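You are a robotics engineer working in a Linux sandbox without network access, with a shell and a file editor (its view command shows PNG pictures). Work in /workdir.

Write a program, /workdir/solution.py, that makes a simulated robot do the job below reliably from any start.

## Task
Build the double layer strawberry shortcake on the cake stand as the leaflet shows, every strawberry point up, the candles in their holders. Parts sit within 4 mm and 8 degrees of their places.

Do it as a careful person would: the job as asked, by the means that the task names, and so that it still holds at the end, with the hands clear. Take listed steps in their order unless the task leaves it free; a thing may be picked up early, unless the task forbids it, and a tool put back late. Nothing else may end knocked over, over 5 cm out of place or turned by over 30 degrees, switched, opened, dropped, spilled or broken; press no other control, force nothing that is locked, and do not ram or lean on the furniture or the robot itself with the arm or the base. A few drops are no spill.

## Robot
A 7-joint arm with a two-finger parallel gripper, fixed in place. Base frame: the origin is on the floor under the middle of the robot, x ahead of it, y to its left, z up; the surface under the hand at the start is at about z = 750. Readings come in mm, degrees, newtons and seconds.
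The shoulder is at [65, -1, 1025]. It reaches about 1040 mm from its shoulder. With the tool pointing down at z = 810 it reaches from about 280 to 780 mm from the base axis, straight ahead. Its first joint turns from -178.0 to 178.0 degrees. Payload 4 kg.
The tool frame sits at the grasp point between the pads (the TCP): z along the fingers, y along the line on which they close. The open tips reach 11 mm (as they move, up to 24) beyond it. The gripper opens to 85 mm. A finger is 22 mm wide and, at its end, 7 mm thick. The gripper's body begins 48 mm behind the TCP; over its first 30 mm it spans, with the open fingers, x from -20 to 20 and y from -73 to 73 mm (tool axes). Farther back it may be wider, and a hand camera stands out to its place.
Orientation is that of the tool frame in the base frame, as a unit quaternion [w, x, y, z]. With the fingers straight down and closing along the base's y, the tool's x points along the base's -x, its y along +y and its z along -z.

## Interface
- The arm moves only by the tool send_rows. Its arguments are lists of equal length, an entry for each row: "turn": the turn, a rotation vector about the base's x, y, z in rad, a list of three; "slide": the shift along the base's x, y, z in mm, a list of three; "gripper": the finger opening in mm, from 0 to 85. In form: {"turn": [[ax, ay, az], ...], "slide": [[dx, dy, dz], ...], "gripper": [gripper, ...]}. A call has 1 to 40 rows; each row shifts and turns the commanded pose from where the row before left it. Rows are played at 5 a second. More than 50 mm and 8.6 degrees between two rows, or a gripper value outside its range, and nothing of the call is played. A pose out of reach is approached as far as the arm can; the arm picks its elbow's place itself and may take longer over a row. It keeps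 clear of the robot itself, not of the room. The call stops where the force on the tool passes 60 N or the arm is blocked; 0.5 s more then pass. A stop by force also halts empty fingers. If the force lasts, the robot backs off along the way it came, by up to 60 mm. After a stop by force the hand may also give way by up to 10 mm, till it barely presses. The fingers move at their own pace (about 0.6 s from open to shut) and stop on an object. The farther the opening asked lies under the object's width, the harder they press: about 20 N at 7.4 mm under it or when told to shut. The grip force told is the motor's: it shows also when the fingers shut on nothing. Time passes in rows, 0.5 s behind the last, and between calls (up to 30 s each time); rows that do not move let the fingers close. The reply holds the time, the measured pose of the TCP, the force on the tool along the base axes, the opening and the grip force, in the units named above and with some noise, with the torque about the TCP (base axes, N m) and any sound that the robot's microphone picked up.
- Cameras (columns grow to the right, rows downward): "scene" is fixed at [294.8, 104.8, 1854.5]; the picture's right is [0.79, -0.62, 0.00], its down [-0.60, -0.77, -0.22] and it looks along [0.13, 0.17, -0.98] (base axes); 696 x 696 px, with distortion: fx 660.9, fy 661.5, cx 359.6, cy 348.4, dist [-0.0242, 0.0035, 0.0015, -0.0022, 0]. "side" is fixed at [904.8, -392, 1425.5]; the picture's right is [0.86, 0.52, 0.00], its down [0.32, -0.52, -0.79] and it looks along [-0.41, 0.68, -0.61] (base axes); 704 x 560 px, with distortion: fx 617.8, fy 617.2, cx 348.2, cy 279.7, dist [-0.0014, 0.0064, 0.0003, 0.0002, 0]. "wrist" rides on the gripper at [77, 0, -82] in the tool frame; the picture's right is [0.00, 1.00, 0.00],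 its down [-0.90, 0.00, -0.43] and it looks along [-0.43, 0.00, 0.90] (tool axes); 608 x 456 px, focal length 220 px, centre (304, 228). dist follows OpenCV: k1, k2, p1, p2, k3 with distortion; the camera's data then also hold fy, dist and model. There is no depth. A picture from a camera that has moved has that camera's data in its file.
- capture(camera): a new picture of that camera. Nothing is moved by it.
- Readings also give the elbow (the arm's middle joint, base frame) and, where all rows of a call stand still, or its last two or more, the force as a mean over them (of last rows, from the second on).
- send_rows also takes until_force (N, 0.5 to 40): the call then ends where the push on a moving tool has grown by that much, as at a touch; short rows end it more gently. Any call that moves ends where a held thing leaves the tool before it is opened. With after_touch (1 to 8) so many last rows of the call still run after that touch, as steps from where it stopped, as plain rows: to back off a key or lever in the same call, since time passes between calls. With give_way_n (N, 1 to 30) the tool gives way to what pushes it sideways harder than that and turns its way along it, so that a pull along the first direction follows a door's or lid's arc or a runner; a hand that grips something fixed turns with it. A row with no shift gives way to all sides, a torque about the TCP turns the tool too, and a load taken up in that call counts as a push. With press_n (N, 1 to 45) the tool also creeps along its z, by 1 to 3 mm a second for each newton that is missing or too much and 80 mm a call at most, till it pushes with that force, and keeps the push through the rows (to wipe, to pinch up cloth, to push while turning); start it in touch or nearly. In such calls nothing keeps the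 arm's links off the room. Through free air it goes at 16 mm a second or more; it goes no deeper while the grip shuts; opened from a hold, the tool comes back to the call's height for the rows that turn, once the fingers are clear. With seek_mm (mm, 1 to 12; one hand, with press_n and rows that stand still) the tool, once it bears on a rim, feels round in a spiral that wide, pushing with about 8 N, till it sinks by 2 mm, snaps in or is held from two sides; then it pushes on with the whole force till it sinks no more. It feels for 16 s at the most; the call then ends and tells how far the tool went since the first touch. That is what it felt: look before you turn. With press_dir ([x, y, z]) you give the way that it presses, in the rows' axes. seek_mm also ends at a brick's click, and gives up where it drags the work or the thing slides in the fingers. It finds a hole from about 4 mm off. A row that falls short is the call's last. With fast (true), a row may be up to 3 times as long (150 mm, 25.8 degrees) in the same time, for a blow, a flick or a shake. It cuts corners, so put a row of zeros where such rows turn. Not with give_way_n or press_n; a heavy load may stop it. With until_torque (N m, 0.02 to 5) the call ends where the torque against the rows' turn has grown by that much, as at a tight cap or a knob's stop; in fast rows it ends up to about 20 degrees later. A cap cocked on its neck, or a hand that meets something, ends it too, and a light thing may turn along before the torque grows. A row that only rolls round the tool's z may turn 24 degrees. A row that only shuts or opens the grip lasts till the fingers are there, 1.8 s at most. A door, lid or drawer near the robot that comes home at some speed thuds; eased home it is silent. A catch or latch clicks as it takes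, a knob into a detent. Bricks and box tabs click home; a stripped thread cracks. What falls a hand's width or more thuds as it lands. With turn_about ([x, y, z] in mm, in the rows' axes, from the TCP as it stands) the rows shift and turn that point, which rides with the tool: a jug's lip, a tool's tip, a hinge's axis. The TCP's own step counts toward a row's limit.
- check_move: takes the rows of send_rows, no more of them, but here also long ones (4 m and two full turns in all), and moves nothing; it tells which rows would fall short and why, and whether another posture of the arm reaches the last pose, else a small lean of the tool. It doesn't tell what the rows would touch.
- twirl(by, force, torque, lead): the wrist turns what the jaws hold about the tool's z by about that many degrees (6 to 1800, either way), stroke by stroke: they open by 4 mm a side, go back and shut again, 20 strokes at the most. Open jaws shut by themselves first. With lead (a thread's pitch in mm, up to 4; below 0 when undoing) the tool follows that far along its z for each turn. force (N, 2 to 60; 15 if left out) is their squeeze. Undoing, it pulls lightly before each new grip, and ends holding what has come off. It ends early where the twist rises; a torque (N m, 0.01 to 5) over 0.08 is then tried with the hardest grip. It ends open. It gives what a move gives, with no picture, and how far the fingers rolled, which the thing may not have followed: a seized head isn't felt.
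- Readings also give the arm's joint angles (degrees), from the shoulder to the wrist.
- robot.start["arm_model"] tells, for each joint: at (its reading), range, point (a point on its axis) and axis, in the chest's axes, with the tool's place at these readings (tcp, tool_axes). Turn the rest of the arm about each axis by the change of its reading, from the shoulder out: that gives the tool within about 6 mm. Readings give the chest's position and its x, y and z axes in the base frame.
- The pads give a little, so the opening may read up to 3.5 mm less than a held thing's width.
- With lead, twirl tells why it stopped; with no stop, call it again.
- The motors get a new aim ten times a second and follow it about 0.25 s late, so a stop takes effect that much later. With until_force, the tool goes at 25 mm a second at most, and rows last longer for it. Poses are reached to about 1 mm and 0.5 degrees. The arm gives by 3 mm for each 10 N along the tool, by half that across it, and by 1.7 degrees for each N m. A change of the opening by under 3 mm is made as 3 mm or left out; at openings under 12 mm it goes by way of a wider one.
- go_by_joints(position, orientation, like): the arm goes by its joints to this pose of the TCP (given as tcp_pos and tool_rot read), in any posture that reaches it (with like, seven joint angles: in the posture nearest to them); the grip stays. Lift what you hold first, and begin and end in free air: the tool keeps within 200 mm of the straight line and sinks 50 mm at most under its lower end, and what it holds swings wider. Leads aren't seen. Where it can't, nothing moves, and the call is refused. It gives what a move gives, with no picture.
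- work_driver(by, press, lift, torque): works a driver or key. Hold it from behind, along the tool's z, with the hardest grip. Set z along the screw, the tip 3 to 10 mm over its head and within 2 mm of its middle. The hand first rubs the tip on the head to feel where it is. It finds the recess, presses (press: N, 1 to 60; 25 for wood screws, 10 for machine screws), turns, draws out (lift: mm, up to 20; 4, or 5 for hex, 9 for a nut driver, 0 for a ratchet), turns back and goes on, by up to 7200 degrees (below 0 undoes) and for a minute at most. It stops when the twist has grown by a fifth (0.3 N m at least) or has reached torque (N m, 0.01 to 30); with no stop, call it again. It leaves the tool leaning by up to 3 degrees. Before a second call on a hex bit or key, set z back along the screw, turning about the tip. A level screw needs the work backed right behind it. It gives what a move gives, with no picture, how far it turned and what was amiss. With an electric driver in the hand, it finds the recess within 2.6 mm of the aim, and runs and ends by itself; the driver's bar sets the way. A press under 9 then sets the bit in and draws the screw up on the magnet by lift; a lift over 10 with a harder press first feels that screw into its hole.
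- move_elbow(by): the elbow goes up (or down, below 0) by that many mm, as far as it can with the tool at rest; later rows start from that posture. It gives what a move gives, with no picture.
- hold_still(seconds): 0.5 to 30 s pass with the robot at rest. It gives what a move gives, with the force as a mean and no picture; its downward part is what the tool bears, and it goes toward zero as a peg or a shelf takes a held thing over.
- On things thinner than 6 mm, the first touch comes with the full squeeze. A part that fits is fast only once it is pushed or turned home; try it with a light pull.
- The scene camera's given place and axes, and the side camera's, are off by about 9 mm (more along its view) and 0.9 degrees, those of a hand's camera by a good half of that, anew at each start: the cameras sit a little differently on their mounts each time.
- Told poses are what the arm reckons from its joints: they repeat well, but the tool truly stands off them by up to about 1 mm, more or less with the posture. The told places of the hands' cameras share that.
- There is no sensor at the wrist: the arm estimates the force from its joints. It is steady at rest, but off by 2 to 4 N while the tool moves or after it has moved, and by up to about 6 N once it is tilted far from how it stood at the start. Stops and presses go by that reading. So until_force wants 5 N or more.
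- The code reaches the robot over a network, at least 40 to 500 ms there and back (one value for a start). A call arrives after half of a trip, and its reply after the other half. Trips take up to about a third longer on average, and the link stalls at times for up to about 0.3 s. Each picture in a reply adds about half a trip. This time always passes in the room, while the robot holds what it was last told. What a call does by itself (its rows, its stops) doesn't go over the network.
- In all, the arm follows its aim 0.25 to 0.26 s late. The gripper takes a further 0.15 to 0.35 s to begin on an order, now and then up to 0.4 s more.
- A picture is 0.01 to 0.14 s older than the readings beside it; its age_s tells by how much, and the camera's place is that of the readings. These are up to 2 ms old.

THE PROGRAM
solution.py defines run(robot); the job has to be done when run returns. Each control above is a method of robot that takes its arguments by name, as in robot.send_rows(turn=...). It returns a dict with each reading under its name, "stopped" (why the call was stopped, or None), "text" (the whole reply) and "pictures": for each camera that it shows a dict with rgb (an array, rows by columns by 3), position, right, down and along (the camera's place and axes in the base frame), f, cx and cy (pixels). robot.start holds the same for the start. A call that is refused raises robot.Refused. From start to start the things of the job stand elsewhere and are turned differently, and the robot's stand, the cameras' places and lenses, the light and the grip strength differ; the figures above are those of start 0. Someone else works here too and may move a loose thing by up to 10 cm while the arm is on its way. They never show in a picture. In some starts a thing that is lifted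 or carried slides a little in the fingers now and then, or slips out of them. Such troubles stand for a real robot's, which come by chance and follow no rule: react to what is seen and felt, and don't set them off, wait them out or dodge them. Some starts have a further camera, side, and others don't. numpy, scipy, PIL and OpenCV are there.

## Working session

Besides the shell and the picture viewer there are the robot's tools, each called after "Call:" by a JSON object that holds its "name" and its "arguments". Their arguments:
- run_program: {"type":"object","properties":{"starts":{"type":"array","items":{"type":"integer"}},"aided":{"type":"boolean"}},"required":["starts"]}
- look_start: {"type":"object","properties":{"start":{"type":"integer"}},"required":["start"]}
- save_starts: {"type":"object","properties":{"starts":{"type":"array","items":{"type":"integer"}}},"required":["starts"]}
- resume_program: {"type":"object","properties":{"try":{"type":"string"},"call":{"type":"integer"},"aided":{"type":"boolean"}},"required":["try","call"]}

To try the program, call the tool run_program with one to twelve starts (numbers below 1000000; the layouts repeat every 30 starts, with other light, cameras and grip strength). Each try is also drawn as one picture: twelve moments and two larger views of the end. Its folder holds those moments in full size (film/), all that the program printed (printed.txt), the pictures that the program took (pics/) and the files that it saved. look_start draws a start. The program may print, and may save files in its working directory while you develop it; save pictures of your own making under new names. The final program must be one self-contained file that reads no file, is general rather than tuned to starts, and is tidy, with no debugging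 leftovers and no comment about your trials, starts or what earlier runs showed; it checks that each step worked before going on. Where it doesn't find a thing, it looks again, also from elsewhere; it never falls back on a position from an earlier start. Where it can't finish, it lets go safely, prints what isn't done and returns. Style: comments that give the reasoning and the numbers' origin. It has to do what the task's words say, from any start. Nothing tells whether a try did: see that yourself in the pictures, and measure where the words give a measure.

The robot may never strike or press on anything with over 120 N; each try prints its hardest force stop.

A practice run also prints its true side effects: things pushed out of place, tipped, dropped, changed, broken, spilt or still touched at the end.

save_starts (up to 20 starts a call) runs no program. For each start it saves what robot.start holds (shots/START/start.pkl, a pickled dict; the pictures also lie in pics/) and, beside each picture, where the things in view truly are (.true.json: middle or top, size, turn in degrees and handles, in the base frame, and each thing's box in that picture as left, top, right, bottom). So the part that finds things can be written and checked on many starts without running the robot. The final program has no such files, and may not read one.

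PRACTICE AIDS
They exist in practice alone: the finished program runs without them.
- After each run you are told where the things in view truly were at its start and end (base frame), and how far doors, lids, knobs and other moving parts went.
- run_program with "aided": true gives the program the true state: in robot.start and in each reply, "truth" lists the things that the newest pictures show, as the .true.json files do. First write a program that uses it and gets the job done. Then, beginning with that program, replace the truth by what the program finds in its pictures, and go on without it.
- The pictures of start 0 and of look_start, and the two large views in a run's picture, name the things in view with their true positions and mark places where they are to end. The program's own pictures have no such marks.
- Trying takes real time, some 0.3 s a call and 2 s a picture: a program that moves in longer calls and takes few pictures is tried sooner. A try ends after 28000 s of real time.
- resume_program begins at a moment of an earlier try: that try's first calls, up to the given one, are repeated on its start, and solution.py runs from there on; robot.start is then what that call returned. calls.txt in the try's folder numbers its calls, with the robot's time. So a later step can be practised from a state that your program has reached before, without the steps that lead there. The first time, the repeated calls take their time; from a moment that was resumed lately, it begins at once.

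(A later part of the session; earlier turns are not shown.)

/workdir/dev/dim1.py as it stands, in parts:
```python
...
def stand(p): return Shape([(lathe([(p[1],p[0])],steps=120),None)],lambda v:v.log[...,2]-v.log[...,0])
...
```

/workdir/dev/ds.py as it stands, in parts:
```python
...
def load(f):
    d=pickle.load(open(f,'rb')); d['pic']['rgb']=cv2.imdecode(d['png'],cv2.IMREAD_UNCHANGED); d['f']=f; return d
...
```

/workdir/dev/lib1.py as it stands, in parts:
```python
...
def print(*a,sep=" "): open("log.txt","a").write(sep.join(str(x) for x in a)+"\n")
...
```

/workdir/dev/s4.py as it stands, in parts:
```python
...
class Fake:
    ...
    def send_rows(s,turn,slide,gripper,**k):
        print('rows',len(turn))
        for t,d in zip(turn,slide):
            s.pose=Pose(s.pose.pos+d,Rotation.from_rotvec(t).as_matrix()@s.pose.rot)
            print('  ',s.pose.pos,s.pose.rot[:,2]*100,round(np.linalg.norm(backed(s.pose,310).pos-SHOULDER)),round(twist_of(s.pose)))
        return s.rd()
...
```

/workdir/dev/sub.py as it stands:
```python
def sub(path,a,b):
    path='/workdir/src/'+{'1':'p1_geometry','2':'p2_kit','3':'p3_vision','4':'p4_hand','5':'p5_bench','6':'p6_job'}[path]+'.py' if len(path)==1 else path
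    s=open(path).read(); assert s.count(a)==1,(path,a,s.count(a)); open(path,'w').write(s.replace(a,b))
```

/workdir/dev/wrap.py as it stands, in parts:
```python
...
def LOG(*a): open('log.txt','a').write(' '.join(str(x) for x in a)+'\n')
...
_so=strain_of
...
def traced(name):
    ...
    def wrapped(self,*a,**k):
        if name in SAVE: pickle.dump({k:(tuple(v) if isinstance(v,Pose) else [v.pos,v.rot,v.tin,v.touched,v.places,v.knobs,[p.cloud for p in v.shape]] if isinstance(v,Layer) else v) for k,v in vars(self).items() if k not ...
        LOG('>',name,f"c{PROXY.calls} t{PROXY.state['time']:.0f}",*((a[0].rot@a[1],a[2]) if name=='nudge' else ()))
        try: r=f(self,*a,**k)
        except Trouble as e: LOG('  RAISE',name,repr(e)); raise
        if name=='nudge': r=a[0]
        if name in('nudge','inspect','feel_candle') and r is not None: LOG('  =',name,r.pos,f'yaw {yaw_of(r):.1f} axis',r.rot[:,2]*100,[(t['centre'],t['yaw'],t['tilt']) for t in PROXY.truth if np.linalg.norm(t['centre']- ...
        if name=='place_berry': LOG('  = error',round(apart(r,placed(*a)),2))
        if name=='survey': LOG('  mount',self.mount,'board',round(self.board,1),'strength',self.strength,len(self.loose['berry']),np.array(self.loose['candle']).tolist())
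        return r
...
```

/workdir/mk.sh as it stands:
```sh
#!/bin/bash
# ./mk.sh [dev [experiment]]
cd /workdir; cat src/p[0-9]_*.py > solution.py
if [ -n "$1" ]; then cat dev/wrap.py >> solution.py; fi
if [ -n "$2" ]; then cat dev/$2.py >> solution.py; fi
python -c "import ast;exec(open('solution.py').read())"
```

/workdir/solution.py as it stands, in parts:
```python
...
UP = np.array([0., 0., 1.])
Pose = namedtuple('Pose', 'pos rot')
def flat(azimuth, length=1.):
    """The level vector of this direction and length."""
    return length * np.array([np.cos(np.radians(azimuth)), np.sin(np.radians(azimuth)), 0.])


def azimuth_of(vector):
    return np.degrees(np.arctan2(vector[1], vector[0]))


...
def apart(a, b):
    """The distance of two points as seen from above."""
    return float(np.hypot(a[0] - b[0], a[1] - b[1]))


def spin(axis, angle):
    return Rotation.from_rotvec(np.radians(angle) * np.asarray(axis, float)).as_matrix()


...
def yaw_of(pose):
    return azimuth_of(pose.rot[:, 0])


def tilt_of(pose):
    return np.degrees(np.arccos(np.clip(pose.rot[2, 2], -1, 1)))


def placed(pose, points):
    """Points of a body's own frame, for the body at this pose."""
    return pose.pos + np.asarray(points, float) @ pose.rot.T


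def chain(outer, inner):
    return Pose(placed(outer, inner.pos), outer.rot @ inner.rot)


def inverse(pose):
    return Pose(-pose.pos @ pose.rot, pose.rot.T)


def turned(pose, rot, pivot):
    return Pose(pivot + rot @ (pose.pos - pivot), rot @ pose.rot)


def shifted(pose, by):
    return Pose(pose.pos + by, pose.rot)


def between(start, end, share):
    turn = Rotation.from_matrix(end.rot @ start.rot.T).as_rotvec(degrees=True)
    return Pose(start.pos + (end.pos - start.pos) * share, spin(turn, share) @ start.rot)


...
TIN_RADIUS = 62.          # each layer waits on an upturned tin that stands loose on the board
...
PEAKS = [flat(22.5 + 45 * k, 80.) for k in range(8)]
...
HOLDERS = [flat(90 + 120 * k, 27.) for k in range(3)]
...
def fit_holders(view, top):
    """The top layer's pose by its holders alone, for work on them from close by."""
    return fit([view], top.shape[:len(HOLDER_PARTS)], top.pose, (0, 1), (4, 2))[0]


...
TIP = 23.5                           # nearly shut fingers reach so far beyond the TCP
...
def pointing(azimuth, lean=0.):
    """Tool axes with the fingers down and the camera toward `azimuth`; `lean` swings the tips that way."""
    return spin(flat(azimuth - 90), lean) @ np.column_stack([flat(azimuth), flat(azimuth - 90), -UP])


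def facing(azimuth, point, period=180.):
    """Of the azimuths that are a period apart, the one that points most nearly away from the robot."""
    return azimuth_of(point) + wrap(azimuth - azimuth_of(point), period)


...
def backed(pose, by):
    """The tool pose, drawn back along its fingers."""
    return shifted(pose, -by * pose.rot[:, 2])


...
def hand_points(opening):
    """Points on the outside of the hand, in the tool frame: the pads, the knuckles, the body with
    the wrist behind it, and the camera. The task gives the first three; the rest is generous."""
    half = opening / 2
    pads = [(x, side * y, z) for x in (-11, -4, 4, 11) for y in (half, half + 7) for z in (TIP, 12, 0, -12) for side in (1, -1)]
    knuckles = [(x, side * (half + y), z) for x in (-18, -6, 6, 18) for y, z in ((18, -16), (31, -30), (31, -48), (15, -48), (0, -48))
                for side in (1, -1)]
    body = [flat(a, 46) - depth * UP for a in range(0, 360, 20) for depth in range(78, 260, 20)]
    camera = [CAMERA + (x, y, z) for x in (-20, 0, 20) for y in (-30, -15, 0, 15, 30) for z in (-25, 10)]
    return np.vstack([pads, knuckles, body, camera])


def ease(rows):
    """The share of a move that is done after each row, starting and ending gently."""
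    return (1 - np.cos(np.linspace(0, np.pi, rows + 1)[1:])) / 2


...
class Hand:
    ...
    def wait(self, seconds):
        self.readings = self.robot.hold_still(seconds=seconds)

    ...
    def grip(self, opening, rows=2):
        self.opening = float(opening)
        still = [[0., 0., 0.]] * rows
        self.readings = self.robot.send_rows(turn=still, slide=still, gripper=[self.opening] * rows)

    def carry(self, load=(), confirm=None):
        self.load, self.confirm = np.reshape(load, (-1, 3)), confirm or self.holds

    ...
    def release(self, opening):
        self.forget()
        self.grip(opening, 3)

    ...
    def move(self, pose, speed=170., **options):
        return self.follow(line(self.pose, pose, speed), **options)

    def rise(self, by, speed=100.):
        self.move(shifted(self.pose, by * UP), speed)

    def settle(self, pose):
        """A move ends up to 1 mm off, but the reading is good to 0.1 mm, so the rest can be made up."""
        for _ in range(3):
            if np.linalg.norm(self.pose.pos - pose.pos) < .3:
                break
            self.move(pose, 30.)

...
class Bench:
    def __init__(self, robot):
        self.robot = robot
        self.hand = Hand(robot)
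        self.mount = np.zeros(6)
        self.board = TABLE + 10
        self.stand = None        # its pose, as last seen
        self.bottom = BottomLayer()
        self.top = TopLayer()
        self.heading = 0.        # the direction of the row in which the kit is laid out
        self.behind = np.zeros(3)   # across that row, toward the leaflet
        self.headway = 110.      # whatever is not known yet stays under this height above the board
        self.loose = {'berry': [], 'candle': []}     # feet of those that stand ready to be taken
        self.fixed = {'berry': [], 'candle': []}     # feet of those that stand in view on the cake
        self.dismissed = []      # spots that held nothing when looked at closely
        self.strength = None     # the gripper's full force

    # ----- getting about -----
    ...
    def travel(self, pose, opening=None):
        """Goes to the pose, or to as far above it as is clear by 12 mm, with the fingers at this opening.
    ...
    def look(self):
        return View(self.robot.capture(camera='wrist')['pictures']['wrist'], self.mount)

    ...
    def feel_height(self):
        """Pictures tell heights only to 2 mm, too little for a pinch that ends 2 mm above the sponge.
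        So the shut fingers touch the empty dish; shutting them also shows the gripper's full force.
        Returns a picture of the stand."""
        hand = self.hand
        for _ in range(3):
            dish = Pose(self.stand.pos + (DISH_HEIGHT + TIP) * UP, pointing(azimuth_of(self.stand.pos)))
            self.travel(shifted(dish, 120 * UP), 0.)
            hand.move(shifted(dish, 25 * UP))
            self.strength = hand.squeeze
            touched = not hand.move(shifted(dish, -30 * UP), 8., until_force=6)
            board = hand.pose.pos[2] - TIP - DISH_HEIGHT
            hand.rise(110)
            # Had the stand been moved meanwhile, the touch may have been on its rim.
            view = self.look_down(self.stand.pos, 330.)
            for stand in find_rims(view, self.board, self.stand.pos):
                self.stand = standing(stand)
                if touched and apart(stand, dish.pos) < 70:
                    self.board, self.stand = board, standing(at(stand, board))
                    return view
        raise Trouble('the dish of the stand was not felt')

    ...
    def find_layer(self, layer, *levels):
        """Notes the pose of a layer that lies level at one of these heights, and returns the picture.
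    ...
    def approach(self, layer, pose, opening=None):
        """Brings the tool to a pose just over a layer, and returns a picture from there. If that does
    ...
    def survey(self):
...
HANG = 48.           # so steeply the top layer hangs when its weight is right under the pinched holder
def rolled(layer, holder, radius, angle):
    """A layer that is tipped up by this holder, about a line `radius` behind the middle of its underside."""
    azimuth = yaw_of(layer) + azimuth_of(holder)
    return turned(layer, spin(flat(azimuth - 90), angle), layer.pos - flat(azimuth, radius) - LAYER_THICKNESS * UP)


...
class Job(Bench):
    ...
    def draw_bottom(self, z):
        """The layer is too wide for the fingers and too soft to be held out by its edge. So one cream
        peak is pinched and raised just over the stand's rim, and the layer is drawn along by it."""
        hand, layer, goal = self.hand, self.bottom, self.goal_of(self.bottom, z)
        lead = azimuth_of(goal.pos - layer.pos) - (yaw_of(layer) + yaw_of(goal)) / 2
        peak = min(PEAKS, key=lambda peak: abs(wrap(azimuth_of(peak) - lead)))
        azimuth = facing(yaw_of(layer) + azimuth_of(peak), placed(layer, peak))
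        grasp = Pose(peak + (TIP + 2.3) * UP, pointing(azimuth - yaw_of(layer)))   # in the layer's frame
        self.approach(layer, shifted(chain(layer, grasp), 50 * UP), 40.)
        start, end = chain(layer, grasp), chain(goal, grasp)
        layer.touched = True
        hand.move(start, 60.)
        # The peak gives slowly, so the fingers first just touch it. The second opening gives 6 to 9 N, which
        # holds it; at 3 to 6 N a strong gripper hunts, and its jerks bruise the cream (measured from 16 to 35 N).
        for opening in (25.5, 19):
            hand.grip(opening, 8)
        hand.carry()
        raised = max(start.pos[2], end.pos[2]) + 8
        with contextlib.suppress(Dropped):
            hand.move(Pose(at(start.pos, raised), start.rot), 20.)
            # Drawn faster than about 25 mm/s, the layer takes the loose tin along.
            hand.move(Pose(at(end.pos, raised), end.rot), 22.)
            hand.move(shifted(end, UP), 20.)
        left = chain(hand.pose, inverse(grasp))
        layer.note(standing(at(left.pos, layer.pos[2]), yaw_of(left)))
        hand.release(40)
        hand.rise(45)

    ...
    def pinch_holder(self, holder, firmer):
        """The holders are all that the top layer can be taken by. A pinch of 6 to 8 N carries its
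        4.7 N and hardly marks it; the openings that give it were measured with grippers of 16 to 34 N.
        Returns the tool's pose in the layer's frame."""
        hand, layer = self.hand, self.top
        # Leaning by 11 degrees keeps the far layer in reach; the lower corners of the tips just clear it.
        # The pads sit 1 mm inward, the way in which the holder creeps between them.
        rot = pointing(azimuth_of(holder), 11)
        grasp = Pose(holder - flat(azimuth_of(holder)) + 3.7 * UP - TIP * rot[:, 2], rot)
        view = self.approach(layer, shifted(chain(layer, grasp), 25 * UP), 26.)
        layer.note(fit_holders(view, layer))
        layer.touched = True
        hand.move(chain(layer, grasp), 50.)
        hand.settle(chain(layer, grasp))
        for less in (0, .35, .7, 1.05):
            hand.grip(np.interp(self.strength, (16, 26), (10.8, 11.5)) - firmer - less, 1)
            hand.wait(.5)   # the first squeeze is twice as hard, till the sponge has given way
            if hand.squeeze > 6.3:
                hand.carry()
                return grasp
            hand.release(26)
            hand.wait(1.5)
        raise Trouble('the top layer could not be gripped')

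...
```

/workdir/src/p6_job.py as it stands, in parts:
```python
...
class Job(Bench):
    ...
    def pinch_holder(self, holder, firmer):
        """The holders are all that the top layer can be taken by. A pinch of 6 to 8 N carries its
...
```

```bash
cd /workdir && cat > dev/k14.py <<'E'
import re,sys,numpy as np
R=[]
for r in sys.argv[1:]:
    log=open(r+'/log.txt').read()
    if '> place_top' not in log: continue
    st=float(re.findall(r'strength (\S+)',log)[0])
    b=[(float(a),float(w),float(f)) for a,w,f in re.findall(r'grip draw_bottom (\S+) -> (\S+)/(\S+)',log) if 0<float(a)<30]
    t=log.split('> place_top')[1].split('> fill')[0]
    g=[tuple(map(float,x)) for x in re.findall(r'grip pinch_holder (\S+) -> (\S+)/(\S+) .*\n  grip pinch_holder -1 -> (\S+)/(\S+)',t) if float(x[0])<20]
    a,w,f,w2,f2=g[0]
    R.append((f/(w-a),f"{r[5:]:13s} st {st} k1 {f/(w-a):.1f} k2 {f2/(w2-a):.1f} slope {(f-f2)/(w-w2):.1f} | peak "+' '.join(f'{a}>{w}/{f} k{f/max(w-a,.1):.1f}' for a,w,f in b[:4])))
for s,o in sorted(R): print(o)
E
python dev/k14.py runs/06[0-9]_* runs/070_*; for r in 067_start43 070_start43 066_start30 067_start30 070_start40 070_start100; do echo $r; sed -n '/> place_top/,/> fill/p' runs/$r/log.txt | grep -A2 "STOP carry" | cut -c1-170; done
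```

```text
065_start34   st 16.1 k1 2.1 k2 2.4 slope 1.3 | peak 25.0>26.1/1.3 k1.2 22.0>24.1/4.5 k2.1 19.0>22.1/6.4 k2.1
070_start107  st 17.1 k1 2.2 k2 2.0 slope 2.7 | peak 25.5>26.0/0.6 k1.2 19.0>22.4/7.3 k2.1
067_start34   st 16.1 k1 2.2 k2 2.5 slope 1.8 | peak 26.0>26.4/0.7 k1.8 22.5>24.4/4.3 k2.3 19.0>22.1/7.1 k2.3
066_start65   st 17.2 k1 2.4 k2 2.8 slope 1.5 | peak 25.0>25.5/2.1 k4.2 22.0>23.7/3.7 k2.2 19.0>22.1/6.4 k2.1
066_start71   st 20.2 k1 2.5 k2 2.8 slope 1.7 | peak 25.0>25.6/0.8 k1.3 22.0>23.7/4.8 k2.8 19.0>21.6/7.3 k2.8
070_start100  st 21.6 k1 2.8 k2 2.7 slope 2.9 | peak 25.5>26.0/1.6 k3.2 19.0>22.1/8.7 k2.8
065_start37   st 17.3 k1 2.8 k2 3.5 slope 1.9 | peak 25.0>25.7/2.0 k2.9 22.0>23.2/3.0 k2.5 19.0>21.6/6.6 k2.5
066_start46   st 23.1 k1 3.0 k2 3.0 slope 3.0 | peak 25.0>25.6/2.5 k4.2 22.0>23.2/4.4 k3.7 19.0>21.6/6.2 k2.4
070_start79   st 22.9 k1 3.0 k2 3.1 slope 2.9 | peak 25.5>25.5/0.3 k3.0 19.0>21.2/9.3 k4.2
065_start41   st 22.3 k1 3.3 k2 3.7 slope 2.4 | peak 25.0>25.6/2.3 k3.8 22.0>23.6/4.8 k3.0 19.0>21.2/7.9 k3.6
065_start39   st 23.2 k1 3.4 k2 3.4 slope 3.3 | peak 25.0>25.5/1.0 k2.0 22.0>23.2/4.5 k3.8 19.0>21.2/8.0 k3.6
065_start47   st 18.5 k1 3.6 k2 3.5 slope 3.8 | peak 25.0>25.6/1.9 k3.2 22.0>23.2/3.7 k3.1 19.0>21.2/7.2 k3.3
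065_start38   st 23.3 k1 3.9 k2 3.8 slope 4.1 | peak 25.0>26.1/1.0 k0.9 22.0>23.2/4.1 k3.4 19.0>20.9/9.0 k4.7
070_start96   st 30.4 k1 4.1 k2 3.8 slope 4.5 | peak 25.5>25.9/0.8 k2.0 19.0>20.7/8.2 k4.8
066_start32   st 23.5 k1 4.1 k2 4.8 slope 3.0 | peak 25.0>25.6/3.2 k5.3 22.0>23.2/5.2 k4.3 19.0>21.1/8.3 k4.0
065_start35   st 20.4 k1 4.1 k2 5.3 slope 2.9 | peak 25.0>26.0/2.4 k2.4 22.0>22.8/5.1 k6.4 19.0>20.8/6.8 k3.8
065_start42   st 18.9 k1 4.2 k2 5.6 slope 2.6 | peak 25.0>25.5/2.0 k4.0 22.0>22.8/4.0 k5.0 19.0>20.7/8.1 k4.8
067_start35   st 20.6 k1 4.3 k2 5.1 slope 3.5 | peak 26.5>26.8/0.1 k0.3 23.0>24.1/5.1 k4.6 19.5>21.2/8.5 k5.0
067_start38   st 23.3 k1 4.3 k2 4.7 slope 3.7 | peak 26.8>26.4/0.0 k0.0 23.3>24.1/4.8 k6.0 19.8>21.2/7.6 k5.4
066_start48   st 35.1 k1 4.9 k2 4.4 slope 6.1 | peak 25.0>25.6/3.0 k5.0 22.0>22.7/4.7 k6.7 19.0>20.9/8.4 k4.4
070_start48   st 35.1 k1 4.9 k2 4.9 slope 4.9 | peak 25.5>25.6/2.3 k23.0 19.0>20.9/9.6 k5.1
070_start43   st 26.6 k1 4.9 k2 6.6 slope 3.3 | peak 25.5>25.8/1.1 k3.7 19.0>20.5/7.4 k4.9
067_start43   st 26.6 k1 5.0 k2 7.0 slope 3.3 | peak 27.1>27.7/0.1 k0.2 23.6>23.9/3.9 k13.0 20.1>21.3/6.2 k5.2
066_start33   st 22.8 k1 5.0 k2 5.7 slope 4.3 | peak 25.0>25.6/2.3 k3.8 22.0>22.8/3.8 k4.7 19.0>20.8/6.8 k3.8
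067_start44   st 26.1 k1 5.0 k2 5.9 slope 4.0 | peak 27.1>26.7/0.1 k1.0 23.6>24.1/4.3 k8.6 20.1>21.1/6.9 k6.9
067_start42   st 21.0 k1 5.0 k2 4.5 slope 5.8 | peak 26.5>27.1/0.3 k0.5 23.0>22.8/23.8 k238.0
067_start33   st 23.7 k1 5.1 k2 5.7 slope 4.6 | peak 26.8>26.8/0.1 k1.0 23.3>24.0/4.1 k5.9 19.8>21.2/7.2 k5.1
065_start36   st 21.6 k1 5.2 k2 4.4 slope 6.7 | peak 25.0>25.8/0.6 k0.7 22.0>22.8/4.9 k6.1 19.0>20.7/7.9 k4.6
065_start31   st 31.6 k1 5.2 k2 4.3 slope 7.7 | peak 25.0>25.7/1.9 k2.7 22.0>22.8/4.5 k5.6 19.0>20.7/8.4 k4.9
066_start36   st 21.7 k1 5.5 k2 4.7 slope 6.4 | peak 25.0>25.8/1.2 k1.5 22.0>22.8/4.7 k5.9 19.0>20.7/7.8 k4.6
065_start44   st 26.3 k1 5.8 k2 5.8 slope 5.8 | peak 25.0>25.7/2.9 k4.1 22.0>20.5/25.5 k255.0 19.0>20.5/6.3 k4.2
065_start45   st 32.8 k1 6.0 k2 8.5 slope 5.0 | peak 25.0>25.5/0.6 k1.2 22.0>23.7/0.1 k0.1 19.0>20.4/8.0 k5.7
066_start43   st 26.4 k1 6.3 k2 10.0 slope 3.5 | peak 25.0>25.5/1.2 k2.4 22.0>20.1/27.0 k270.0 19.0>20.1/8.0 k7.3
070_start104  st 33.2 k1 6.6 k2 9.6 slope 2.5 | peak 25.5>26.1/0.9 k1.5 19.0>20.1/7.2 k6.5
070_start45   st 32.8 k1 6.6 k2 4.4 slope 9.3 | peak 25.5>25.5/0.6 k6.0 19.0>20.4/9.7 k6.9
070_start40   st 32.8 k1 6.7 k2 12.1 slope 3.3 | peak 25.5>25.9/1.5 k3.8 19.0>20.3/6.6 k5.1
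067_start30   st 34.7 k1 7.1 k2 4.7 slope 10.3 | peak 27.3>27.7/0.1 k0.3 23.8>24.4/2.8 k4.7 20.3>21.1/7.5 k9.4
070_start30   st 34.4 k1 7.5 k2 5.2 slope 10.7 | peak 25.5>25.7/2.0 k10.0 19.0>20.8/9.6 k5.3
066_start30   st 34.5 k1 7.5 k2 4.6 slope 11.3 | peak 25.0>25.1/2.8 k28.0 22.0>22.4/5.3 k13.3 19.0>20.5/7.8 k5.2
067_start75   st 31.8 k1 7.5 k2 9.2 slope 3.7 | peak 27.3>27.7/0.0 k0.0 23.8>24.4/2.5 k4.2 20.3>21.1/5.8 k7.2
070_start91   st 26.5 k1 7.7 k2 13.7 slope 4.6 | peak 25.5>25.9/1.7 k4.3 19.0>20.6/8.7 k5.4
067_start49   st 27.0 k1 7.7 k2 8.6 slope 6.9 | peak 27.2>27.6/0.0 k0.0 20.2>21.3/5.4 k4.9
070_start75   st 35.4 k1 8.0 k2 11.9 slope 5.1 | peak 25.5>25.7/0.5 k2.5 19.0>20.1/8.2 k7.5
066_start49   st 29.2 k1 8.0 k2 11.0 slope 2.8 | peak 25.0>25.6/2.3 k3.8 22.0>31.9/0.0 k0.0 19.0>20.3/8.8 k6.8
066_start75   st 30.4 k1 10.2 k2 5.6 slope 20.2 | peak 25.0>25.7/2.1 k3.0 22.0>31.7/0.1 k0.0 19.0>20.5/7.1 k4.7
067_start43
  STOP carry_top stopped in row 14: the held thing left the tool; the command [731.8, 139.3, 961.0] 11.0 0.0
  grip carry_top -1 -> 11.0/0.0 Fz -3.9
  grip carry_top 26.0 -> 26.2/0.0 Fz -4.0
--
  STOP carry_top stopped in row 23: the held thing left the tool; the command [535.0, 294.7, 1001.9] 11.8 0.1
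  grip carry_top -1 -> 11.0/0.1 Fz -2.3
  grip carry_top 26.0 -> 25.8/0.0 Fz -2.4
070_start43
  STOP carry_top stopped in row 30: the held thing left the tool; the command [516.9, 333.3, 977.3] 11.0 0.0
  grip carry_top -1 -> 11.0/0.0 Fz -4.0
  grip carry_top 26.0 -> 25.8/0.0 Fz -3.9
066_start30
  STOP carry_top stopped in row 30: the held thing left the tool; the command [520.7, 337.8, 972.5] 11.2 0.0
  grip carry_top -1 -> 11.2/0.1 Fz -2.2
  grip carry_top 26.0 -> 26.1/0.1 Fz -2.3
067_start30
  STOP carry_top stopped in row 31: the held thing left the tool; the command [524.3, 342.3, 973.6] 11.2 0.1
  grip carry_top -1 -> 11.2/0.0 Fz -1.4
  grip carry_top 26.0 -> 26.1/0.0 Fz -1.4
070_start40
  STOP carry_top stopped in row 39: the held thing left the tool; the command [570.9, 368.5, 925.4] 12.5 6.6
  grip carry_top -1 -> 12.5/6.7 Fz 4.1
  grip carry_top 26.0 -> 26.4/0.1 Fz 2.2
070_start100
  STOP carry_top stopped in row 21: the held thing left the tool; the command [588.9, 247.4, 1003.3] 11.1 0.0
  grip carry_top -1 -> 11.1/0.0 Fz -2.4
  grip carry_top 26.0 -> 26.0/0.0 Fz -2.4
```

```bash
cd /workdir && ls runs/070_start43/state_*top* runs/067_start30/state_*top* runs/070_start100/state_*top*; python - <<'E'
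import pickle,glob
d=pickle.load(open(sorted(glob.glob('/workdir/runs/070_start43/*pinch_holder.pkl'))[0],'rb'))
for t in d['truth']:
    if 'top' in t['name'] or 'upper' in t['name']: print(t)
print(d['state'].keys())
E
ls dev/; grep -l "hang" dev/*.py
```

```text
runs/067_start30/state_232_place_top.pk
runs/070_start100/state_263_place_top.pk
runs/070_start43/state_231_place_top.pk
{'name': 'top sponge layer', 'centre': [767.0, 181.0, 816.0], 'size': [195.0, 195.0, 53.0], 'yaw': -35.0, 'tilt': 0, 'foot_top_z': [790.0, 843.0]}
dict_keys(['stopped', 'text', 'time', 'tcp_pos', 'tool_rot', 'force', 'mean force', 'torque', 'width', 'grip_force', 'joint angles', 'elbow', "joints allow a turn about the tool's z of", 'chest position', 'chest axes'])
b1.py
ba0.py
c1.py
cal1.py
cal2.py
cal3.py
cal4.py
cand1.py
car.sh
col.py
common.py
crop.py
dent.py
dent2.py
dent3.py
dent4.py
dim1.py
dim2.py
dim3.py
dim4.py
ds.py
e1.py
e10.py
e11.py
e2.py
e3.py
e4.py
e5.py
e6.py
e7.py
e8.py
e9.py
f1.py
fw.py
g1.py
g10.py
g11.py
g12.py
g2.py
g3.py
geo.py
h1.py
he0.npy
k1.py
k10.py
k11.py
k12.py
k13.py
k14.py
k2.py
k3.py
k4.py
k5.py
k6.py
k7.py
k8.py
k9.py
leaf.py
leafplane.npy
lib0.py
lib1.py
m1.py
m2.py
m3.py
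m4.py
m5.py
mont.py
mount.pkl
mount2.pkl
mount_lin.pkl
mount_lin2.pkl
mount_log.pkl
mount_nrm.pkl
moved.py
moved2.py
nud.py
reach.py
rect.py
s1.py
s10.py
s11.py
s12.py
s2.py
s3.py
s4.py
s5.py
s6.py
s7.py
s8.py
s9.py
score.py
shapes0.py
shares.py
sl.py
sub.py
t1.py
t10.py
t11.py
t12.py
t13.py
t14.py
t15.py
t16.py
t2.py
t20.py
t21.py
t22.py
t23.py
t24.py
t25.py
t27.py
t28.py
t29.py
t3.py
t30.py
t31.py
t32.py
t33.py
t34.py
t35.py
t36.py
t4.py
t5.py
t6.py
t7.py
t8.py
t9.py
tilt1.py
tin.py
tin2.py
track.py
v1.py
wrap.py
dev/e6.py
dev/shapes0.py
```

```bash
cd /workdir && cp -r src src_old6 && cat > /tmp/ed.py <<'E'
exec(open('dev/sub.py').read())
sub('4','''    """Points on the outside of the hand, in the tool frame: the pads, the knuckles, the body with
    the wrist behind it, and the camera. The task gives the first three; the rest is generous."""
    half = opening / 2
    pads = [(x, side * y, z) for x in (-11, -4, 4, 11) for y in (half, half + 7) for z in (TIP, 12, 0, -12) for side in (1, -1)]
    knuckles = [(x, side * (half + y), z) for x in (-18, -6, 6, 18) for y, z in ((18, -16), (31, -30), (31, -48), (15, -48), (0, -48))
                for side in (1, -1)]
''','''    """Points on the outside of the hand, in the tool frame: the pads, their links, the body with the wrist
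    behind it, and the camera. The sizes are the task's, and from pictures of the hand by the side camera."""
    half = opening / 2
    pads = [(x, side * y, z) for x in (-11, -4, 4, 11) for y in (half, half + 7) for z in (TIP, 12, 0, -12) for side in (1, -1)]
    # A finger's outer link runs up to a knuckle that stays over 60 mm out, however far the fingers shut.
    links = [(half + 18, -16), (half + 15, -48), (half, -48), *np.linspace((half + 31, -29), (63 + half / 4, -60 - half / 2), 5)]
    knuckles = [(x, side * y, z) for x in (-19, -6, 6, 19) for y, z in links for side in (1, -1)]
''')
sub('5','''        self.strength = None     # the gripper's full force
''','''        self.give = None         # mm by which the fingers stay behind their order, for each N that they press
''')
sub('5','''        So the shut fingers touch the empty dish; shutting them also shows the gripper's full force.
        Returns a picture of the stand."""''','''        So the shut fingers touch the empty dish. Returns a picture of the stand."""''')
sub('5','''            self.strength = hand.squeeze
''','')
sub('6','''            hand.grip(opening, 8)
        hand.carry()
''','''            hand.grip(opening, 8)
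        if hand.squeeze > 4:
            self.give = np.clip((hand.width - hand.opening) / hand.squeeze, .17, .5)
        hand.carry()
''')
sub('6','''np.interp(self.strength, (16, 26), (10.8, 11.5)) - firmer''','''12.6 - 6.5 * self.give - firmer''')
E
python /tmp/ed.py
sed -i "s/'strength',self.strength,/'strength',0,/" dev/wrap.py
cat > dev/g13.py <<'E'

def experiment(robot):
    job=Job(robot); hand=job.hand; job.survey()
    layer=job.bottom
    peak=min(PEAKS,key=lambda p:apart(placed(layer,p),job.stand.pos))
    azimuth = facing(yaw_of(layer) + azimuth_of(peak), placed(layer, peak))
    grasp = chain(layer,Pose(peak + (TIP + 2.3) * UP, pointing(azimuth - yaw_of(layer))))
    job.travel(shifted(grasp,50*UP),40.); hand.move(grasp,60.)
    for opening in (25.5, 19): hand.grip(opening, 8)
    job.give=np.clip((hand.width - hand.opening) / hand.squeeze, .17, .5)
    LOG('trial k',round(1/job.give,1),hand.width,hand.squeeze)
    hand.release(40); hand.rise(45)
    layer=job.top
    for trial in range(2):
        holder = max(HOLDERS, key=lambda holder: apart(placed(layer, holder), np.zeros(2)))
        rot = pointing(azimuth_of(holder), 11)
        grasp = Pose(holder - flat(azimuth_of(holder)) + 3.7 * UP - TIP * rot[:, 2], rot)
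        view = job.approach(layer, shifted(chain(layer, grasp), 25 * UP), 26.)
        layer.note(fit_holders(view, layer)); layer.touched = True
        hand.move(chain(layer, grasp), 50.); hand.settle(chain(layer, grasp))
        hand.grip(12.6-6.5*job.give,1); o=f'{hand.opening:.1f}>{hand.width}/{hand.squeeze}'
        hand.wait(.5); o+=f' {hand.width}/{hand.squeeze} |'
        outward = flat(yaw_of(layer) + azimuth_of(holder))
        edge = TIN_RADIUS + (layer.pos - layer.tin) @ outward
        up = [chain(shifted(rolled(layer, holder, edge, HANG * s), (min(1, 4 * s) + 10 * max(0, 3 * s - 2) ** 2) * UP),grasp) for s in ease(10)]
        def play(poses):
            steps=list(zip([hand.pose]+poses,poses))
            hand.readings=robot.send_rows(turn=[Rotation.from_matrix(b.rot @ a.rot.T).as_rotvec().tolist() for a, b in steps],slide=[(b.pos - a.pos).tolist() for a, b in steps], gripper=[hand.opening] * len(steps))
        def note():
            job.look(); T=[t for t in robot.truth if t['name']=='top sponge layer']
            L=chain(hand.pose,inverse(grasp)); r=f" t{hand.readings['time']-t0:.1f} {hand.width}/{hand.squeeze}"
            if T:
                d=T[0]['tilt']-tilt_of(L); R=spin(flat(azimuth_of(outward)-90),d)@L.rot
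                h=np.array(T[0]['centre'])+R@(holder+12*UP+9*UP); s=(h-placed(L,holder+9*UP))
                r+=f" [ax {s@L.rot[:,2]:.0f} in {s@(L.rot@flat(azimuth_of(holder))):.0f} rot {d:.0f}]"
            return r
        t0=hand.readings['time']; o+=note()
        play(up); o+=note()
        for k in range(6):
            if hand.squeeze<1: break
            end=shifted(turned(up[-1],spin(UP,15*(k%2==0)),up[-1].pos),20*(k%2==0)*UP)
            play([between(hand.pose,end,s) for s in ease(4)]); o+=note()
        if hand.squeeze>1:
            play(up[::-1]+[shifted(chain(layer,grasp),1*UP)]*2); o+=' down'+note()
        hand.release(26); hand.wait(1.5); hand.move(backed(hand.pose, 30), 60.)
        try: view=job.find_layer(layer,layer.pos[2])
        except Trouble:
            LOG('trial',o,'LOST'); return
        LOG('trial',o,f'sq {100*(3-np.trace(_so(view,layer))):.1f}')
E
./mk.sh dev g13; grep -n strength solution.py
```

```text
1573:        if name=='survey': LOG('  mount',self.mount,'board',round(self.board,1),'strength',0,len(self.loose['berry']),np.array(self.loose['candle']).tolist())
```

Call:
{"name": "run_program", "arguments": {"starts": [30,43,100,40,45,91,34,36], "aided": true}}

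```text
start 30: the program ran to its end; ended at 173 s after 93 calls; force stops 0; side effects: none; picture: runs/072_start30/film.png
truly, at the start (base frame, mm): cake stand middle [547.0, 365.0, 777.0], turned -45.0 degrees; bottom sponge layer middle [363.0, 584.0, 825.0], turned -35.0 degrees; top sponge layer middle [767.0, 181.0, 816.0], turned -35.0 degrees; hulled strawberry middle [298.0, 349.0, 777.0], turned -45.0 degrees; hulled strawberry middle [319.0, 421.0, 777.0], turned 2.0 degrees; hulled strawberry middle [244.0, 397.0, 777.0], turned 49.0 degrees; hulled strawberry middle [268.0, 471.0, 777.0], turned 96.0 degrees; hulled strawberry middle [197.0, 451.0, 777.0], turned 143.0 degrees; hulled strawberry middle [212.0, 518.0, 777.0], turned -170.0 degrees; hulled strawberry middle [148.0, 504.0, 777.0], turned -123.0 degrees; hulled strawberry middle [530.0, 114.0, 777.0], turned -76.0 degrees; hulled strawberry middle [600.0, 133.0, 777.0], turned -29.0 degrees; hulled strawberry middle [585.0, 67.0, 777.0], turned 18.0 degrees; hulled strawberry middle [650.0, 81.0, 777.0], turned 65.0 degrees; hulled strawberry middle [633.0, 14.0, 777.0], turned 112.0 degrees; hulled strawberry middle [705.0, 34.0, 777.0], turned 159.0 degrees
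truly, at the end (base frame, mm): cake stand middle [547.0, 365.0, 777.0], turned -45.0 degrees; bottom sponge layer middle [363.0, 584.0, 825.0], turned -35.0 degrees; top sponge layer middle [754.0, 167.0, 816.0], turned -33.0 degrees; hulled strawberry middle [298.0, 349.0, 777.0], turned -45.0 degrees; hulled strawberry middle [319.0, 421.0, 777.0], turned 2.0 degrees; hulled strawberry middle [244.0, 397.0, 777.0], turned 49.0 degrees; hulled strawberry middle [268.0, 471.0, 777.0], turned 96.0 degrees; hulled strawberry middle [197.0, 451.0, 777.0], turned 143.0 degrees; hulled strawberry middle [212.0, 518.0, 777.0], turned -170.0 degrees; hulled strawberry middle [148.0, 504.0, 777.0], turned -123.0 degrees; hulled strawberry middle [530.0, 114.0, 777.0], turned -76.0 degrees; hulled strawberry middle [600.0, 133.0, 777.0], turned -29.0 degrees; hulled strawberry middle [585.0, 67.0, 777.0], turned 18.0 degrees; hulled strawberry middle [650.0, 81.0, 777.0], turned 65.0 degrees; hulled strawberry middle [633.0, 14.0, 777.0], turned 112.0 degrees; hulled strawberry middle [705.0, 34.0, 777.0], turned 159.0 degrees

start 43: the program ran to its end; ended at 195 s after 93 calls; force stops 0; side effects: none; picture: runs/072_start43/film.png
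truly, at the start (base frame, mm): cake stand middle [547.0, 365.0, 777.0], turned -45.0 degrees; bottom sponge layer middle [363.0, 584.0, 825.0], turned -35.0 degrees; top sponge layer middle [767.0, 181.0, 816.0], turned -35.0 degrees; hulled strawberry middle [298.0, 349.0, 777.0], turned -45.0 degrees; hulled strawberry middle [319.0, 421.0, 777.0], turned 2.0 degrees; hulled strawberry middle [244.0, 397.0, 777.0], turned 49.0 degrees; hulled strawberry middle [268.0, 471.0, 777.0], turned 96.0 degrees; hulled strawberry middle [197.0, 451.0, 777.0], turned 143.0 degrees; hulled strawberry middle [212.0, 518.0, 777.0], turned -170.0 degrees; hulled strawberry middle [148.0, 504.0, 777.0], turned -123.0 degrees; hulled strawberry middle [530.0, 114.0, 777.0], turned -76.0 degrees; hulled strawberry middle [600.0, 133.0, 777.0], turned -29.0 degrees; hulled strawberry middle [585.0, 67.0, 777.0], turned 18.0 degrees; hulled strawberry middle [650.0, 81.0, 777.0], turned 65.0 degrees; hulled strawberry middle [633.0, 14.0, 777.0], turned 112.0 degrees; hulled strawberry middle [705.0, 34.0, 777.0], turned 159.0 degrees
truly, at the end (base frame, mm): cake stand middle [547.0, 365.0, 777.0], turned -45.0 degrees; bottom sponge layer middle [363.0, 584.0, 825.0], turned -35.0 degrees; top sponge layer middle [759.0, 175.0, 816.0], turned -37.0 degrees; hulled strawberry middle [298.0, 349.0, 777.0], turned -45.0 degrees; hulled strawberry middle [319.0, 421.0, 777.0], turned 2.0 degrees; hulled strawberry middle [244.0, 397.0, 777.0], turned 49.0 degrees; hulled strawberry middle [268.0, 471.0, 777.0], turned 96.0 degrees; hulled strawberry middle [197.0, 451.0, 777.0], turned 143.0 degrees; hulled strawberry middle [212.0, 518.0, 777.0], turned -170.0 degrees; hulled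 strawberry middle [148.0, 504.0, 777.0], turned -123.0 degrees; hulled strawberry middle [530.0, 114.0, 777.0], turned -76.0 degrees; hulled strawberry middle [600.0, 133.0, 777.0], turned -29.0 degrees; hulled strawberry middle [585.0, 67.0, 777.0], turned 18.0 degrees; hulled strawberry middle [650.0, 81.0, 777.0], turned 65.0 degrees; hulled strawberry middle [633.0, 14.0, 777.0], turned 112.0 degrees; hulled strawberry middle [705.0, 34.0, 777.0], turned 159.0 degrees

start 100: the program ran to its end; ended at 177 s after 93 calls; force stops 0; side effects: none; picture: runs/072_start100/film.png
truly, at the start (base frame, mm): cake stand middle [556.0, 353.0, 777.0], turned -45.0 degrees; bottom sponge layer middle [372.0, 572.0, 825.0], turned -35.0 degrees; top sponge layer middle [775.0, 170.0, 816.0], turned -35.0 degrees; hulled strawberry middle [306.0, 337.0, 777.0], turned -45.0 degrees; hulled strawberry middle [327.0, 409.0, 777.0], turned 2.0 degrees; hulled strawberry middle [252.0, 385.0, 777.0], turned 49.0 degrees; hulled strawberry middle [276.0, 459.0, 777.0], turned 96.0 degrees; hulled strawberry middle [205.0, 439.0, 777.0], turned 143.0 degrees; hulled strawberry middle [221.0, 506.0, 777.0], turned -170.0 degrees; hulled strawberry middle [156.0, 492.0, 777.0], turned -123.0 degrees; hulled strawberry middle [539.0, 103.0, 777.0], turned -76.0 degrees; hulled strawberry middle [609.0, 122.0, 777.0], turned -29.0 degrees; hulled strawberry middle [594.0, 56.0, 777.0], turned 18.0 degrees; hulled strawberry middle [659.0, 70.0, 777.0], turned 65.0 degrees; hulled strawberry middle [643.0, 3.0, 777.0], turned 112.0 degrees; hulled strawberry middle [714.0, 23.0, 777.0], turned 159.0 degrees
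truly, at the end (base frame, mm): cake stand middle [556.0, 353.0, 777.0], turned -45.0 degrees; bottom sponge layer middle [371.0, 572.0, 825.0], turned -35.0 degrees; top sponge layer middle [770.0, 166.0, 816.0], turned -36.0 degrees; hulled strawberry middle [306.0, 337.0, 777.0], turned -45.0 degrees; hulled strawberry middle [327.0, 409.0, 777.0], turned 2.0 degrees; hulled strawberry middle [252.0, 385.0, 777.0], turned 49.0 degrees; hulled strawberry middle [276.0, 459.0, 777.0], turned 96.0 degrees; hulled strawberry middle [205.0, 439.0, 777.0], turned 143.0 degrees; hulled strawberry middle [221.0, 506.0, 777.0], turned -170.0 degrees; hulled strawberry middle [156.0, 492.0, 777.0], turned -123.0 degrees; hulled strawberry middle [539.0, 103.0, 777.0], turned -76.0 degrees; hulled strawberry middle [609.0, 122.0, 777.0], turned -29.0 degrees; hulled strawberry middle [594.0, 56.0, 777.0], turned 18.0 degrees; hulled strawberry middle [659.0, 70.0, 777.0], turned 65.0 degrees; hulled strawberry middle [643.0, 3.0, 777.0], turned 112.0 degrees; hulled strawberry middle [714.0, 23.0, 777.0], turned 159.0 degrees

start 40: the program ran to its end; ended at 181 s after 79 calls; force stops 0; side effects: none; picture: runs/072_start40/film.png
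truly, at the start (base frame, mm): cake stand middle [556.0, 353.0, 777.0], turned -45.0 degrees; bottom sponge layer middle [372.0, 572.0, 825.0], turned -35.0 degrees; top sponge layer middle [775.0, 170.0, 816.0], turned -35.0 degrees; hulled strawberry middle [306.0, 337.0, 777.0], turned -45.0 degrees; hulled strawberry middle [327.0, 409.0, 777.0], turned 2.0 degrees; hulled strawberry middle [252.0, 385.0, 777.0], turned 49.0 degrees; hulled strawberry middle [276.0, 459.0, 777.0], turned 96.0 degrees; hulled strawberry middle [205.0, 439.0, 777.0], turned 143.0 degrees; hulled strawberry middle [221.0, 506.0, 777.0], turned -170.0 degrees; hulled strawberry middle [156.0, 492.0, 777.0], turned -123.0 degrees; hulled strawberry middle [539.0, 103.0, 777.0], turned -76.0 degrees; hulled strawberry middle [609.0, 122.0, 777.0], turned -29.0 degrees; hulled strawberry middle [594.0, 56.0, 777.0], turned 18.0 degrees; hulled strawberry middle [659.0, 70.0, 777.0], turned 65.0 degrees; hulled strawberry middle [643.0, 3.0, 777.0], turned 112.0 degrees; hulled strawberry middle [714.0, 23.0, 777.0], turned 159.0 degrees
truly, at the end (base frame, mm): cake stand middle [556.0, 353.0, 777.0], turned -45.0 degrees; bottom sponge layer middle [372.0, 572.0, 825.0], turned -35.0 degrees; top sponge layer middle [761.0, 168.0, 816.0], turned -15.0 degrees; hulled strawberry middle [306.0, 337.0, 777.0], turned -45.0 degrees; hulled strawberry middle [327.0, 409.0, 777.0], turned 2.0 degrees; hulled strawberry middle [252.0, 385.0, 777.0], turned 49.0 degrees; hulled strawberry middle [276.0, 459.0, 777.0], turned 96.0 degrees; hulled strawberry middle [205.0, 439.0, 777.0], turned 143.0 degrees; hulled strawberry middle [221.0, 506.0, 777.0], turned -170.0 degrees; hulled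 strawberry middle [156.0, 492.0, 777.0], turned -123.0 degrees; hulled strawberry middle [539.0, 103.0, 777.0], turned -76.0 degrees; hulled strawberry middle [609.0, 122.0, 777.0], turned -29.0 degrees; hulled strawberry middle [594.0, 56.0, 777.0], turned 18.0 degrees; hulled strawberry middle [659.0, 70.0, 777.0], turned 65.0 degrees; hulled strawberry middle [643.0, 3.0, 777.0], turned 112.0 degrees; hulled strawberry middle [714.0, 23.0, 777.0], turned 159.0 degrees

start 45: the program ran to its end; ended at 222 s after 101 calls; force stops 0; side effects: none; picture: runs/072_start45/film.png
truly, at the start (base frame, mm): cake stand middle [541.0, 374.0, 777.0], turned -46.0 degrees; bottom sponge layer middle [361.0, 596.0, 825.0], turned -36.0 degrees; top sponge layer middle [758.0, 186.0, 816.0], turned -36.0 degrees; hulled strawberry middle [291.0, 361.0, 777.0], turned -46.0 degrees; hulled strawberry middle [314.0, 433.0, 777.0], turned 1.0 degrees; hulled strawberry middle [238.0, 410.0, 777.0], turned 48.0 degrees; hulled strawberry middle [263.0, 484.0, 777.0], turned 95.0 degrees; hulled strawberry middle [192.0, 465.0, 777.0], turned 142.0 degrees; hulled strawberry middle [209.0, 532.0, 777.0], turned -171.0 degrees; hulled strawberry middle [144.0, 519.0, 777.0], turned -124.0 degrees; hulled strawberry middle [520.0, 123.0, 777.0], turned -77.0 degrees; hulled strawberry middle [590.0, 141.0, 777.0], turned -30.0 degrees; hulled strawberry middle [574.0, 75.0, 777.0], turned 17.0 degrees; hulled strawberry middle [639.0, 88.0, 777.0], turned 64.0 degrees; hulled strawberry middle [622.0, 21.0, 777.0], turned 111.0 degrees; hulled strawberry middle [693.0, 41.0, 777.0], turned 158.0 degrees
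truly, at the end (base frame, mm): cake stand middle [466.0, 384.0, 777.0], turned -45.0 degrees; bottom sponge layer middle [361.0, 596.0, 825.0], turned -36.0 degrees; top sponge layer middle [755.0, 185.0, 816.0], turned -37.0 degrees; hulled strawberry middle [291.0, 361.0, 777.0], turned -46.0 degrees; hulled strawberry middle [314.0, 433.0, 777.0], turned 1.0 degrees; hulled strawberry middle [238.0, 410.0, 777.0], turned 48.0 degrees; hulled strawberry middle [263.0, 484.0, 777.0], turned 95.0 degrees; hulled strawberry middle [192.0, 465.0, 777.0], turned 142.0 degrees; hulled strawberry middle [209.0, 532.0, 777.0], turned -171.0 degrees; hulled strawberry middle [144.0, 519.0, 777.0], turned -124.0 degrees; hulled strawberry middle [520.0, 123.0, 777.0], turned -77.0 degrees; hulled strawberry middle [590.0, 141.0, 777.0], turned -30.0 degrees; hulled strawberry middle [574.0, 75.0, 777.0], turned 17.0 degrees; hulled strawberry middle [639.0, 88.0, 777.0], turned 64.0 degrees; hulled strawberry middle [622.0, 21.0, 777.0], turned 111.0 degrees; hulled strawberry middle [693.0, 41.0, 777.0], turned 158.0 degrees

start 91: the program ran to its end; ended at 166 s after 92 calls; force stops 0; side effects: none; picture: runs/072_start91/film.png
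truly, at the start (base frame, mm): cake stand middle [544.0, 365.0, 777.0], turned -45.0 degrees; bottom sponge layer middle [361.0, 585.0, 825.0], turned -35.0 degrees; top sponge layer middle [763.0, 181.0, 816.0], turned -35.0 degrees; hulled strawberry middle [295.0, 349.0, 777.0], turned -45.0 degrees; hulled strawberry middle [316.0, 421.0, 777.0], turned 2.0 degrees; hulled strawberry middle [241.0, 397.0, 777.0], turned 49.0 degrees; hulled strawberry middle [265.0, 472.0, 777.0], turned 96.0 degrees; hulled strawberry middle [194.0, 452.0, 777.0], turned 143.0 degrees; hulled strawberry middle [210.0, 519.0, 777.0], turned -170.0 degrees; hulled strawberry middle [145.0, 505.0, 777.0], turned -123.0 degrees; hulled strawberry middle [526.0, 114.0, 777.0], turned -76.0 degrees; hulled strawberry middle [596.0, 133.0, 777.0], turned -29.0 degrees; hulled strawberry middle [581.0, 67.0, 777.0], turned 18.0 degrees; hulled strawberry middle [646.0, 81.0, 777.0], turned 65.0 degrees; hulled strawberry middle [630.0, 14.0, 777.0], turned 112.0 degrees; hulled strawberry middle [701.0, 34.0, 777.0], turned 159.0 degrees
truly, at the end (base frame, mm): cake stand middle [544.0, 365.0, 777.0], turned -45.0 degrees; bottom sponge layer middle [361.0, 584.0, 825.0], turned -35.0 degrees; top sponge layer middle [755.0, 173.0, 816.0], turned -50.0 degrees; hulled strawberry middle [295.0, 349.0, 777.0], turned -45.0 degrees; hulled strawberry middle [316.0, 421.0, 777.0], turned 2.0 degrees; hulled strawberry middle [241.0, 397.0, 777.0], turned 49.0 degrees; hulled strawberry middle [265.0, 472.0, 777.0], turned 96.0 degrees; hulled strawberry middle [194.0, 452.0, 777.0], turned 143.0 degrees; hulled strawberry middle [210.0, 519.0, 777.0], turned -170.0 degrees; hulled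 strawberry middle [145.0, 505.0, 777.0], turned -123.0 degrees; hulled strawberry middle [526.0, 114.0, 777.0], turned -76.0 degrees; hulled strawberry middle [596.0, 133.0, 777.0], turned -29.0 degrees; hulled strawberry middle [581.0, 67.0, 777.0], turned 18.0 degrees; hulled strawberry middle [646.0, 81.0, 777.0], turned 65.0 degrees; hulled strawberry middle [630.0, 14.0, 777.0], turned 112.0 degrees; hulled strawberry middle [701.0, 34.0, 777.0], turned 159.0 degrees

start 34: the program ran to its end; ended at 167 s after 93 calls; force stops 0; side effects: none; picture: runs/072_start34/film.png
truly, at the start (base frame, mm): cake stand middle [547.0, 365.0, 777.0], turned -45.0 degrees; bottom sponge layer middle [363.0, 584.0, 825.0], turned -35.0 degrees; top sponge layer middle [767.0, 181.0, 816.0], turned -35.0 degrees; hulled strawberry middle [298.0, 349.0, 777.0], turned -45.0 degrees; hulled strawberry middle [319.0, 421.0, 777.0], turned 2.0 degrees; hulled strawberry middle [244.0, 397.0, 777.0], turned 49.0 degrees; hulled strawberry middle [268.0, 471.0, 777.0], turned 96.0 degrees; hulled strawberry middle [197.0, 451.0, 777.0], turned 143.0 degrees; hulled strawberry middle [212.0, 518.0, 777.0], turned -170.0 degrees; hulled strawberry middle [148.0, 504.0, 777.0], turned -123.0 degrees; hulled strawberry middle [530.0, 114.0, 777.0], turned -76.0 degrees; hulled strawberry middle [600.0, 133.0, 777.0], turned -29.0 degrees; hulled strawberry middle [585.0, 67.0, 777.0], turned 18.0 degrees; hulled strawberry middle [650.0, 81.0, 777.0], turned 65.0 degrees; hulled strawberry middle [633.0, 14.0, 777.0], turned 112.0 degrees; hulled strawberry middle [705.0, 34.0, 777.0], turned 159.0 degrees
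truly, at the end (base frame, mm): cake stand middle [547.0, 365.0, 777.0], turned -45.0 degrees; bottom sponge layer middle [364.0, 584.0, 825.0], turned -35.0 degrees; top sponge layer middle [766.0, 181.0, 816.0], turned -36.0 degrees; hulled strawberry middle [298.0, 349.0, 777.0], turned -45.0 degrees; hulled strawberry middle [319.0, 421.0, 777.0], turned 2.0 degrees; hulled strawberry middle [244.0, 397.0, 777.0], turned 49.0 degrees; hulled strawberry middle [268.0, 471.0, 777.0], turned 96.0 degrees; hulled strawberry middle [197.0, 451.0, 777.0], turned 143.0 degrees; hulled strawberry middle [212.0, 518.0, 777.0], turned -170.0 degrees; hulled strawberry middle [148.0, 504.0, 777.0], turned -123.0 degrees; hulled strawberry middle [530.0, 114.0, 777.0], turned -76.0 degrees; hulled strawberry middle [600.0, 133.0, 777.0], turned -29.0 degrees; hulled strawberry middle [585.0, 67.0, 777.0], turned 18.0 degrees; hulled strawberry middle [650.0, 81.0, 777.0], turned 65.0 degrees; hulled strawberry middle [633.0, 14.0, 777.0], turned 112.0 degrees; hulled strawberry middle [705.0, 34.0, 777.0], turned 159.0 degrees

start 36: the program ran to its end; ended at 165 s after 91 calls; force stops 0; side effects: none; picture: runs/072_start36/film.png
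truly, at the start (base frame, mm): cake stand middle [547.0, 365.0, 777.0], turned -45.0 degrees; bottom sponge layer middle [363.0, 584.0, 825.0], turned -35.0 degrees; top sponge layer middle [767.0, 181.0, 816.0], turned -35.0 degrees; hulled strawberry middle [298.0, 349.0, 777.0], turned -45.0 degrees; hulled strawberry middle [319.0, 421.0, 777.0], turned 2.0 degrees; hulled strawberry middle [244.0, 397.0, 777.0], turned 49.0 degrees; hulled strawberry middle [268.0, 471.0, 777.0], turned 96.0 degrees; hulled strawberry middle [197.0, 451.0, 777.0], turned 143.0 degrees; hulled strawberry middle [212.0, 518.0, 777.0], turned -170.0 degrees; hulled strawberry middle [148.0, 504.0, 777.0], turned -123.0 degrees; hulled strawberry middle [530.0, 114.0, 777.0], turned -76.0 degrees; hulled strawberry middle [600.0, 133.0, 777.0], turned -29.0 degrees; hulled strawberry middle [585.0, 67.0, 777.0], turned 18.0 degrees; hulled strawberry middle [650.0, 81.0, 777.0], turned 65.0 degrees; hulled strawberry middle [633.0, 14.0, 777.0], turned 112.0 degrees; hulled strawberry middle [705.0, 34.0, 777.0], turned 159.0 degrees
truly, at the end (base frame, mm): cake stand middle [547.0, 365.0, 777.0], turned -45.0 degrees; bottom sponge layer middle [363.0, 584.0, 825.0], turned -35.0 degrees; top sponge layer middle [763.0, 180.0, 816.0], turned -35.0 degrees; hulled strawberry middle [298.0, 349.0, 777.0], turned -45.0 degrees; hulled strawberry middle [319.0, 421.0, 777.0], turned 2.0 degrees; hulled strawberry middle [244.0, 397.0, 777.0], turned 49.0 degrees; hulled strawberry middle [268.0, 471.0, 777.0], turned 96.0 degrees; hulled strawberry middle [196.0, 451.0, 777.0], turned 143.0 degrees; hulled strawberry middle [212.0, 518.0, 777.0], turned -170.0 degrees; hulled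 strawberry middle [148.0, 504.0, 777.0], turned -123.0 degrees; hulled strawberry middle [530.0, 114.0, 777.0], turned -76.0 degrees; hulled strawberry middle [600.0, 133.0, 777.0], turned -29.0 degrees; hulled strawberry middle [585.0, 67.0, 777.0], turned 18.0 degrees; hulled strawberry middle [650.0, 81.0, 777.0], turned 65.0 degrees; hulled strawberry middle [633.0, 14.0, 777.0], turned 112.0 degrees; hulled strawberry middle [705.0, 34.0, 777.0], turned 159.0 degrees
```

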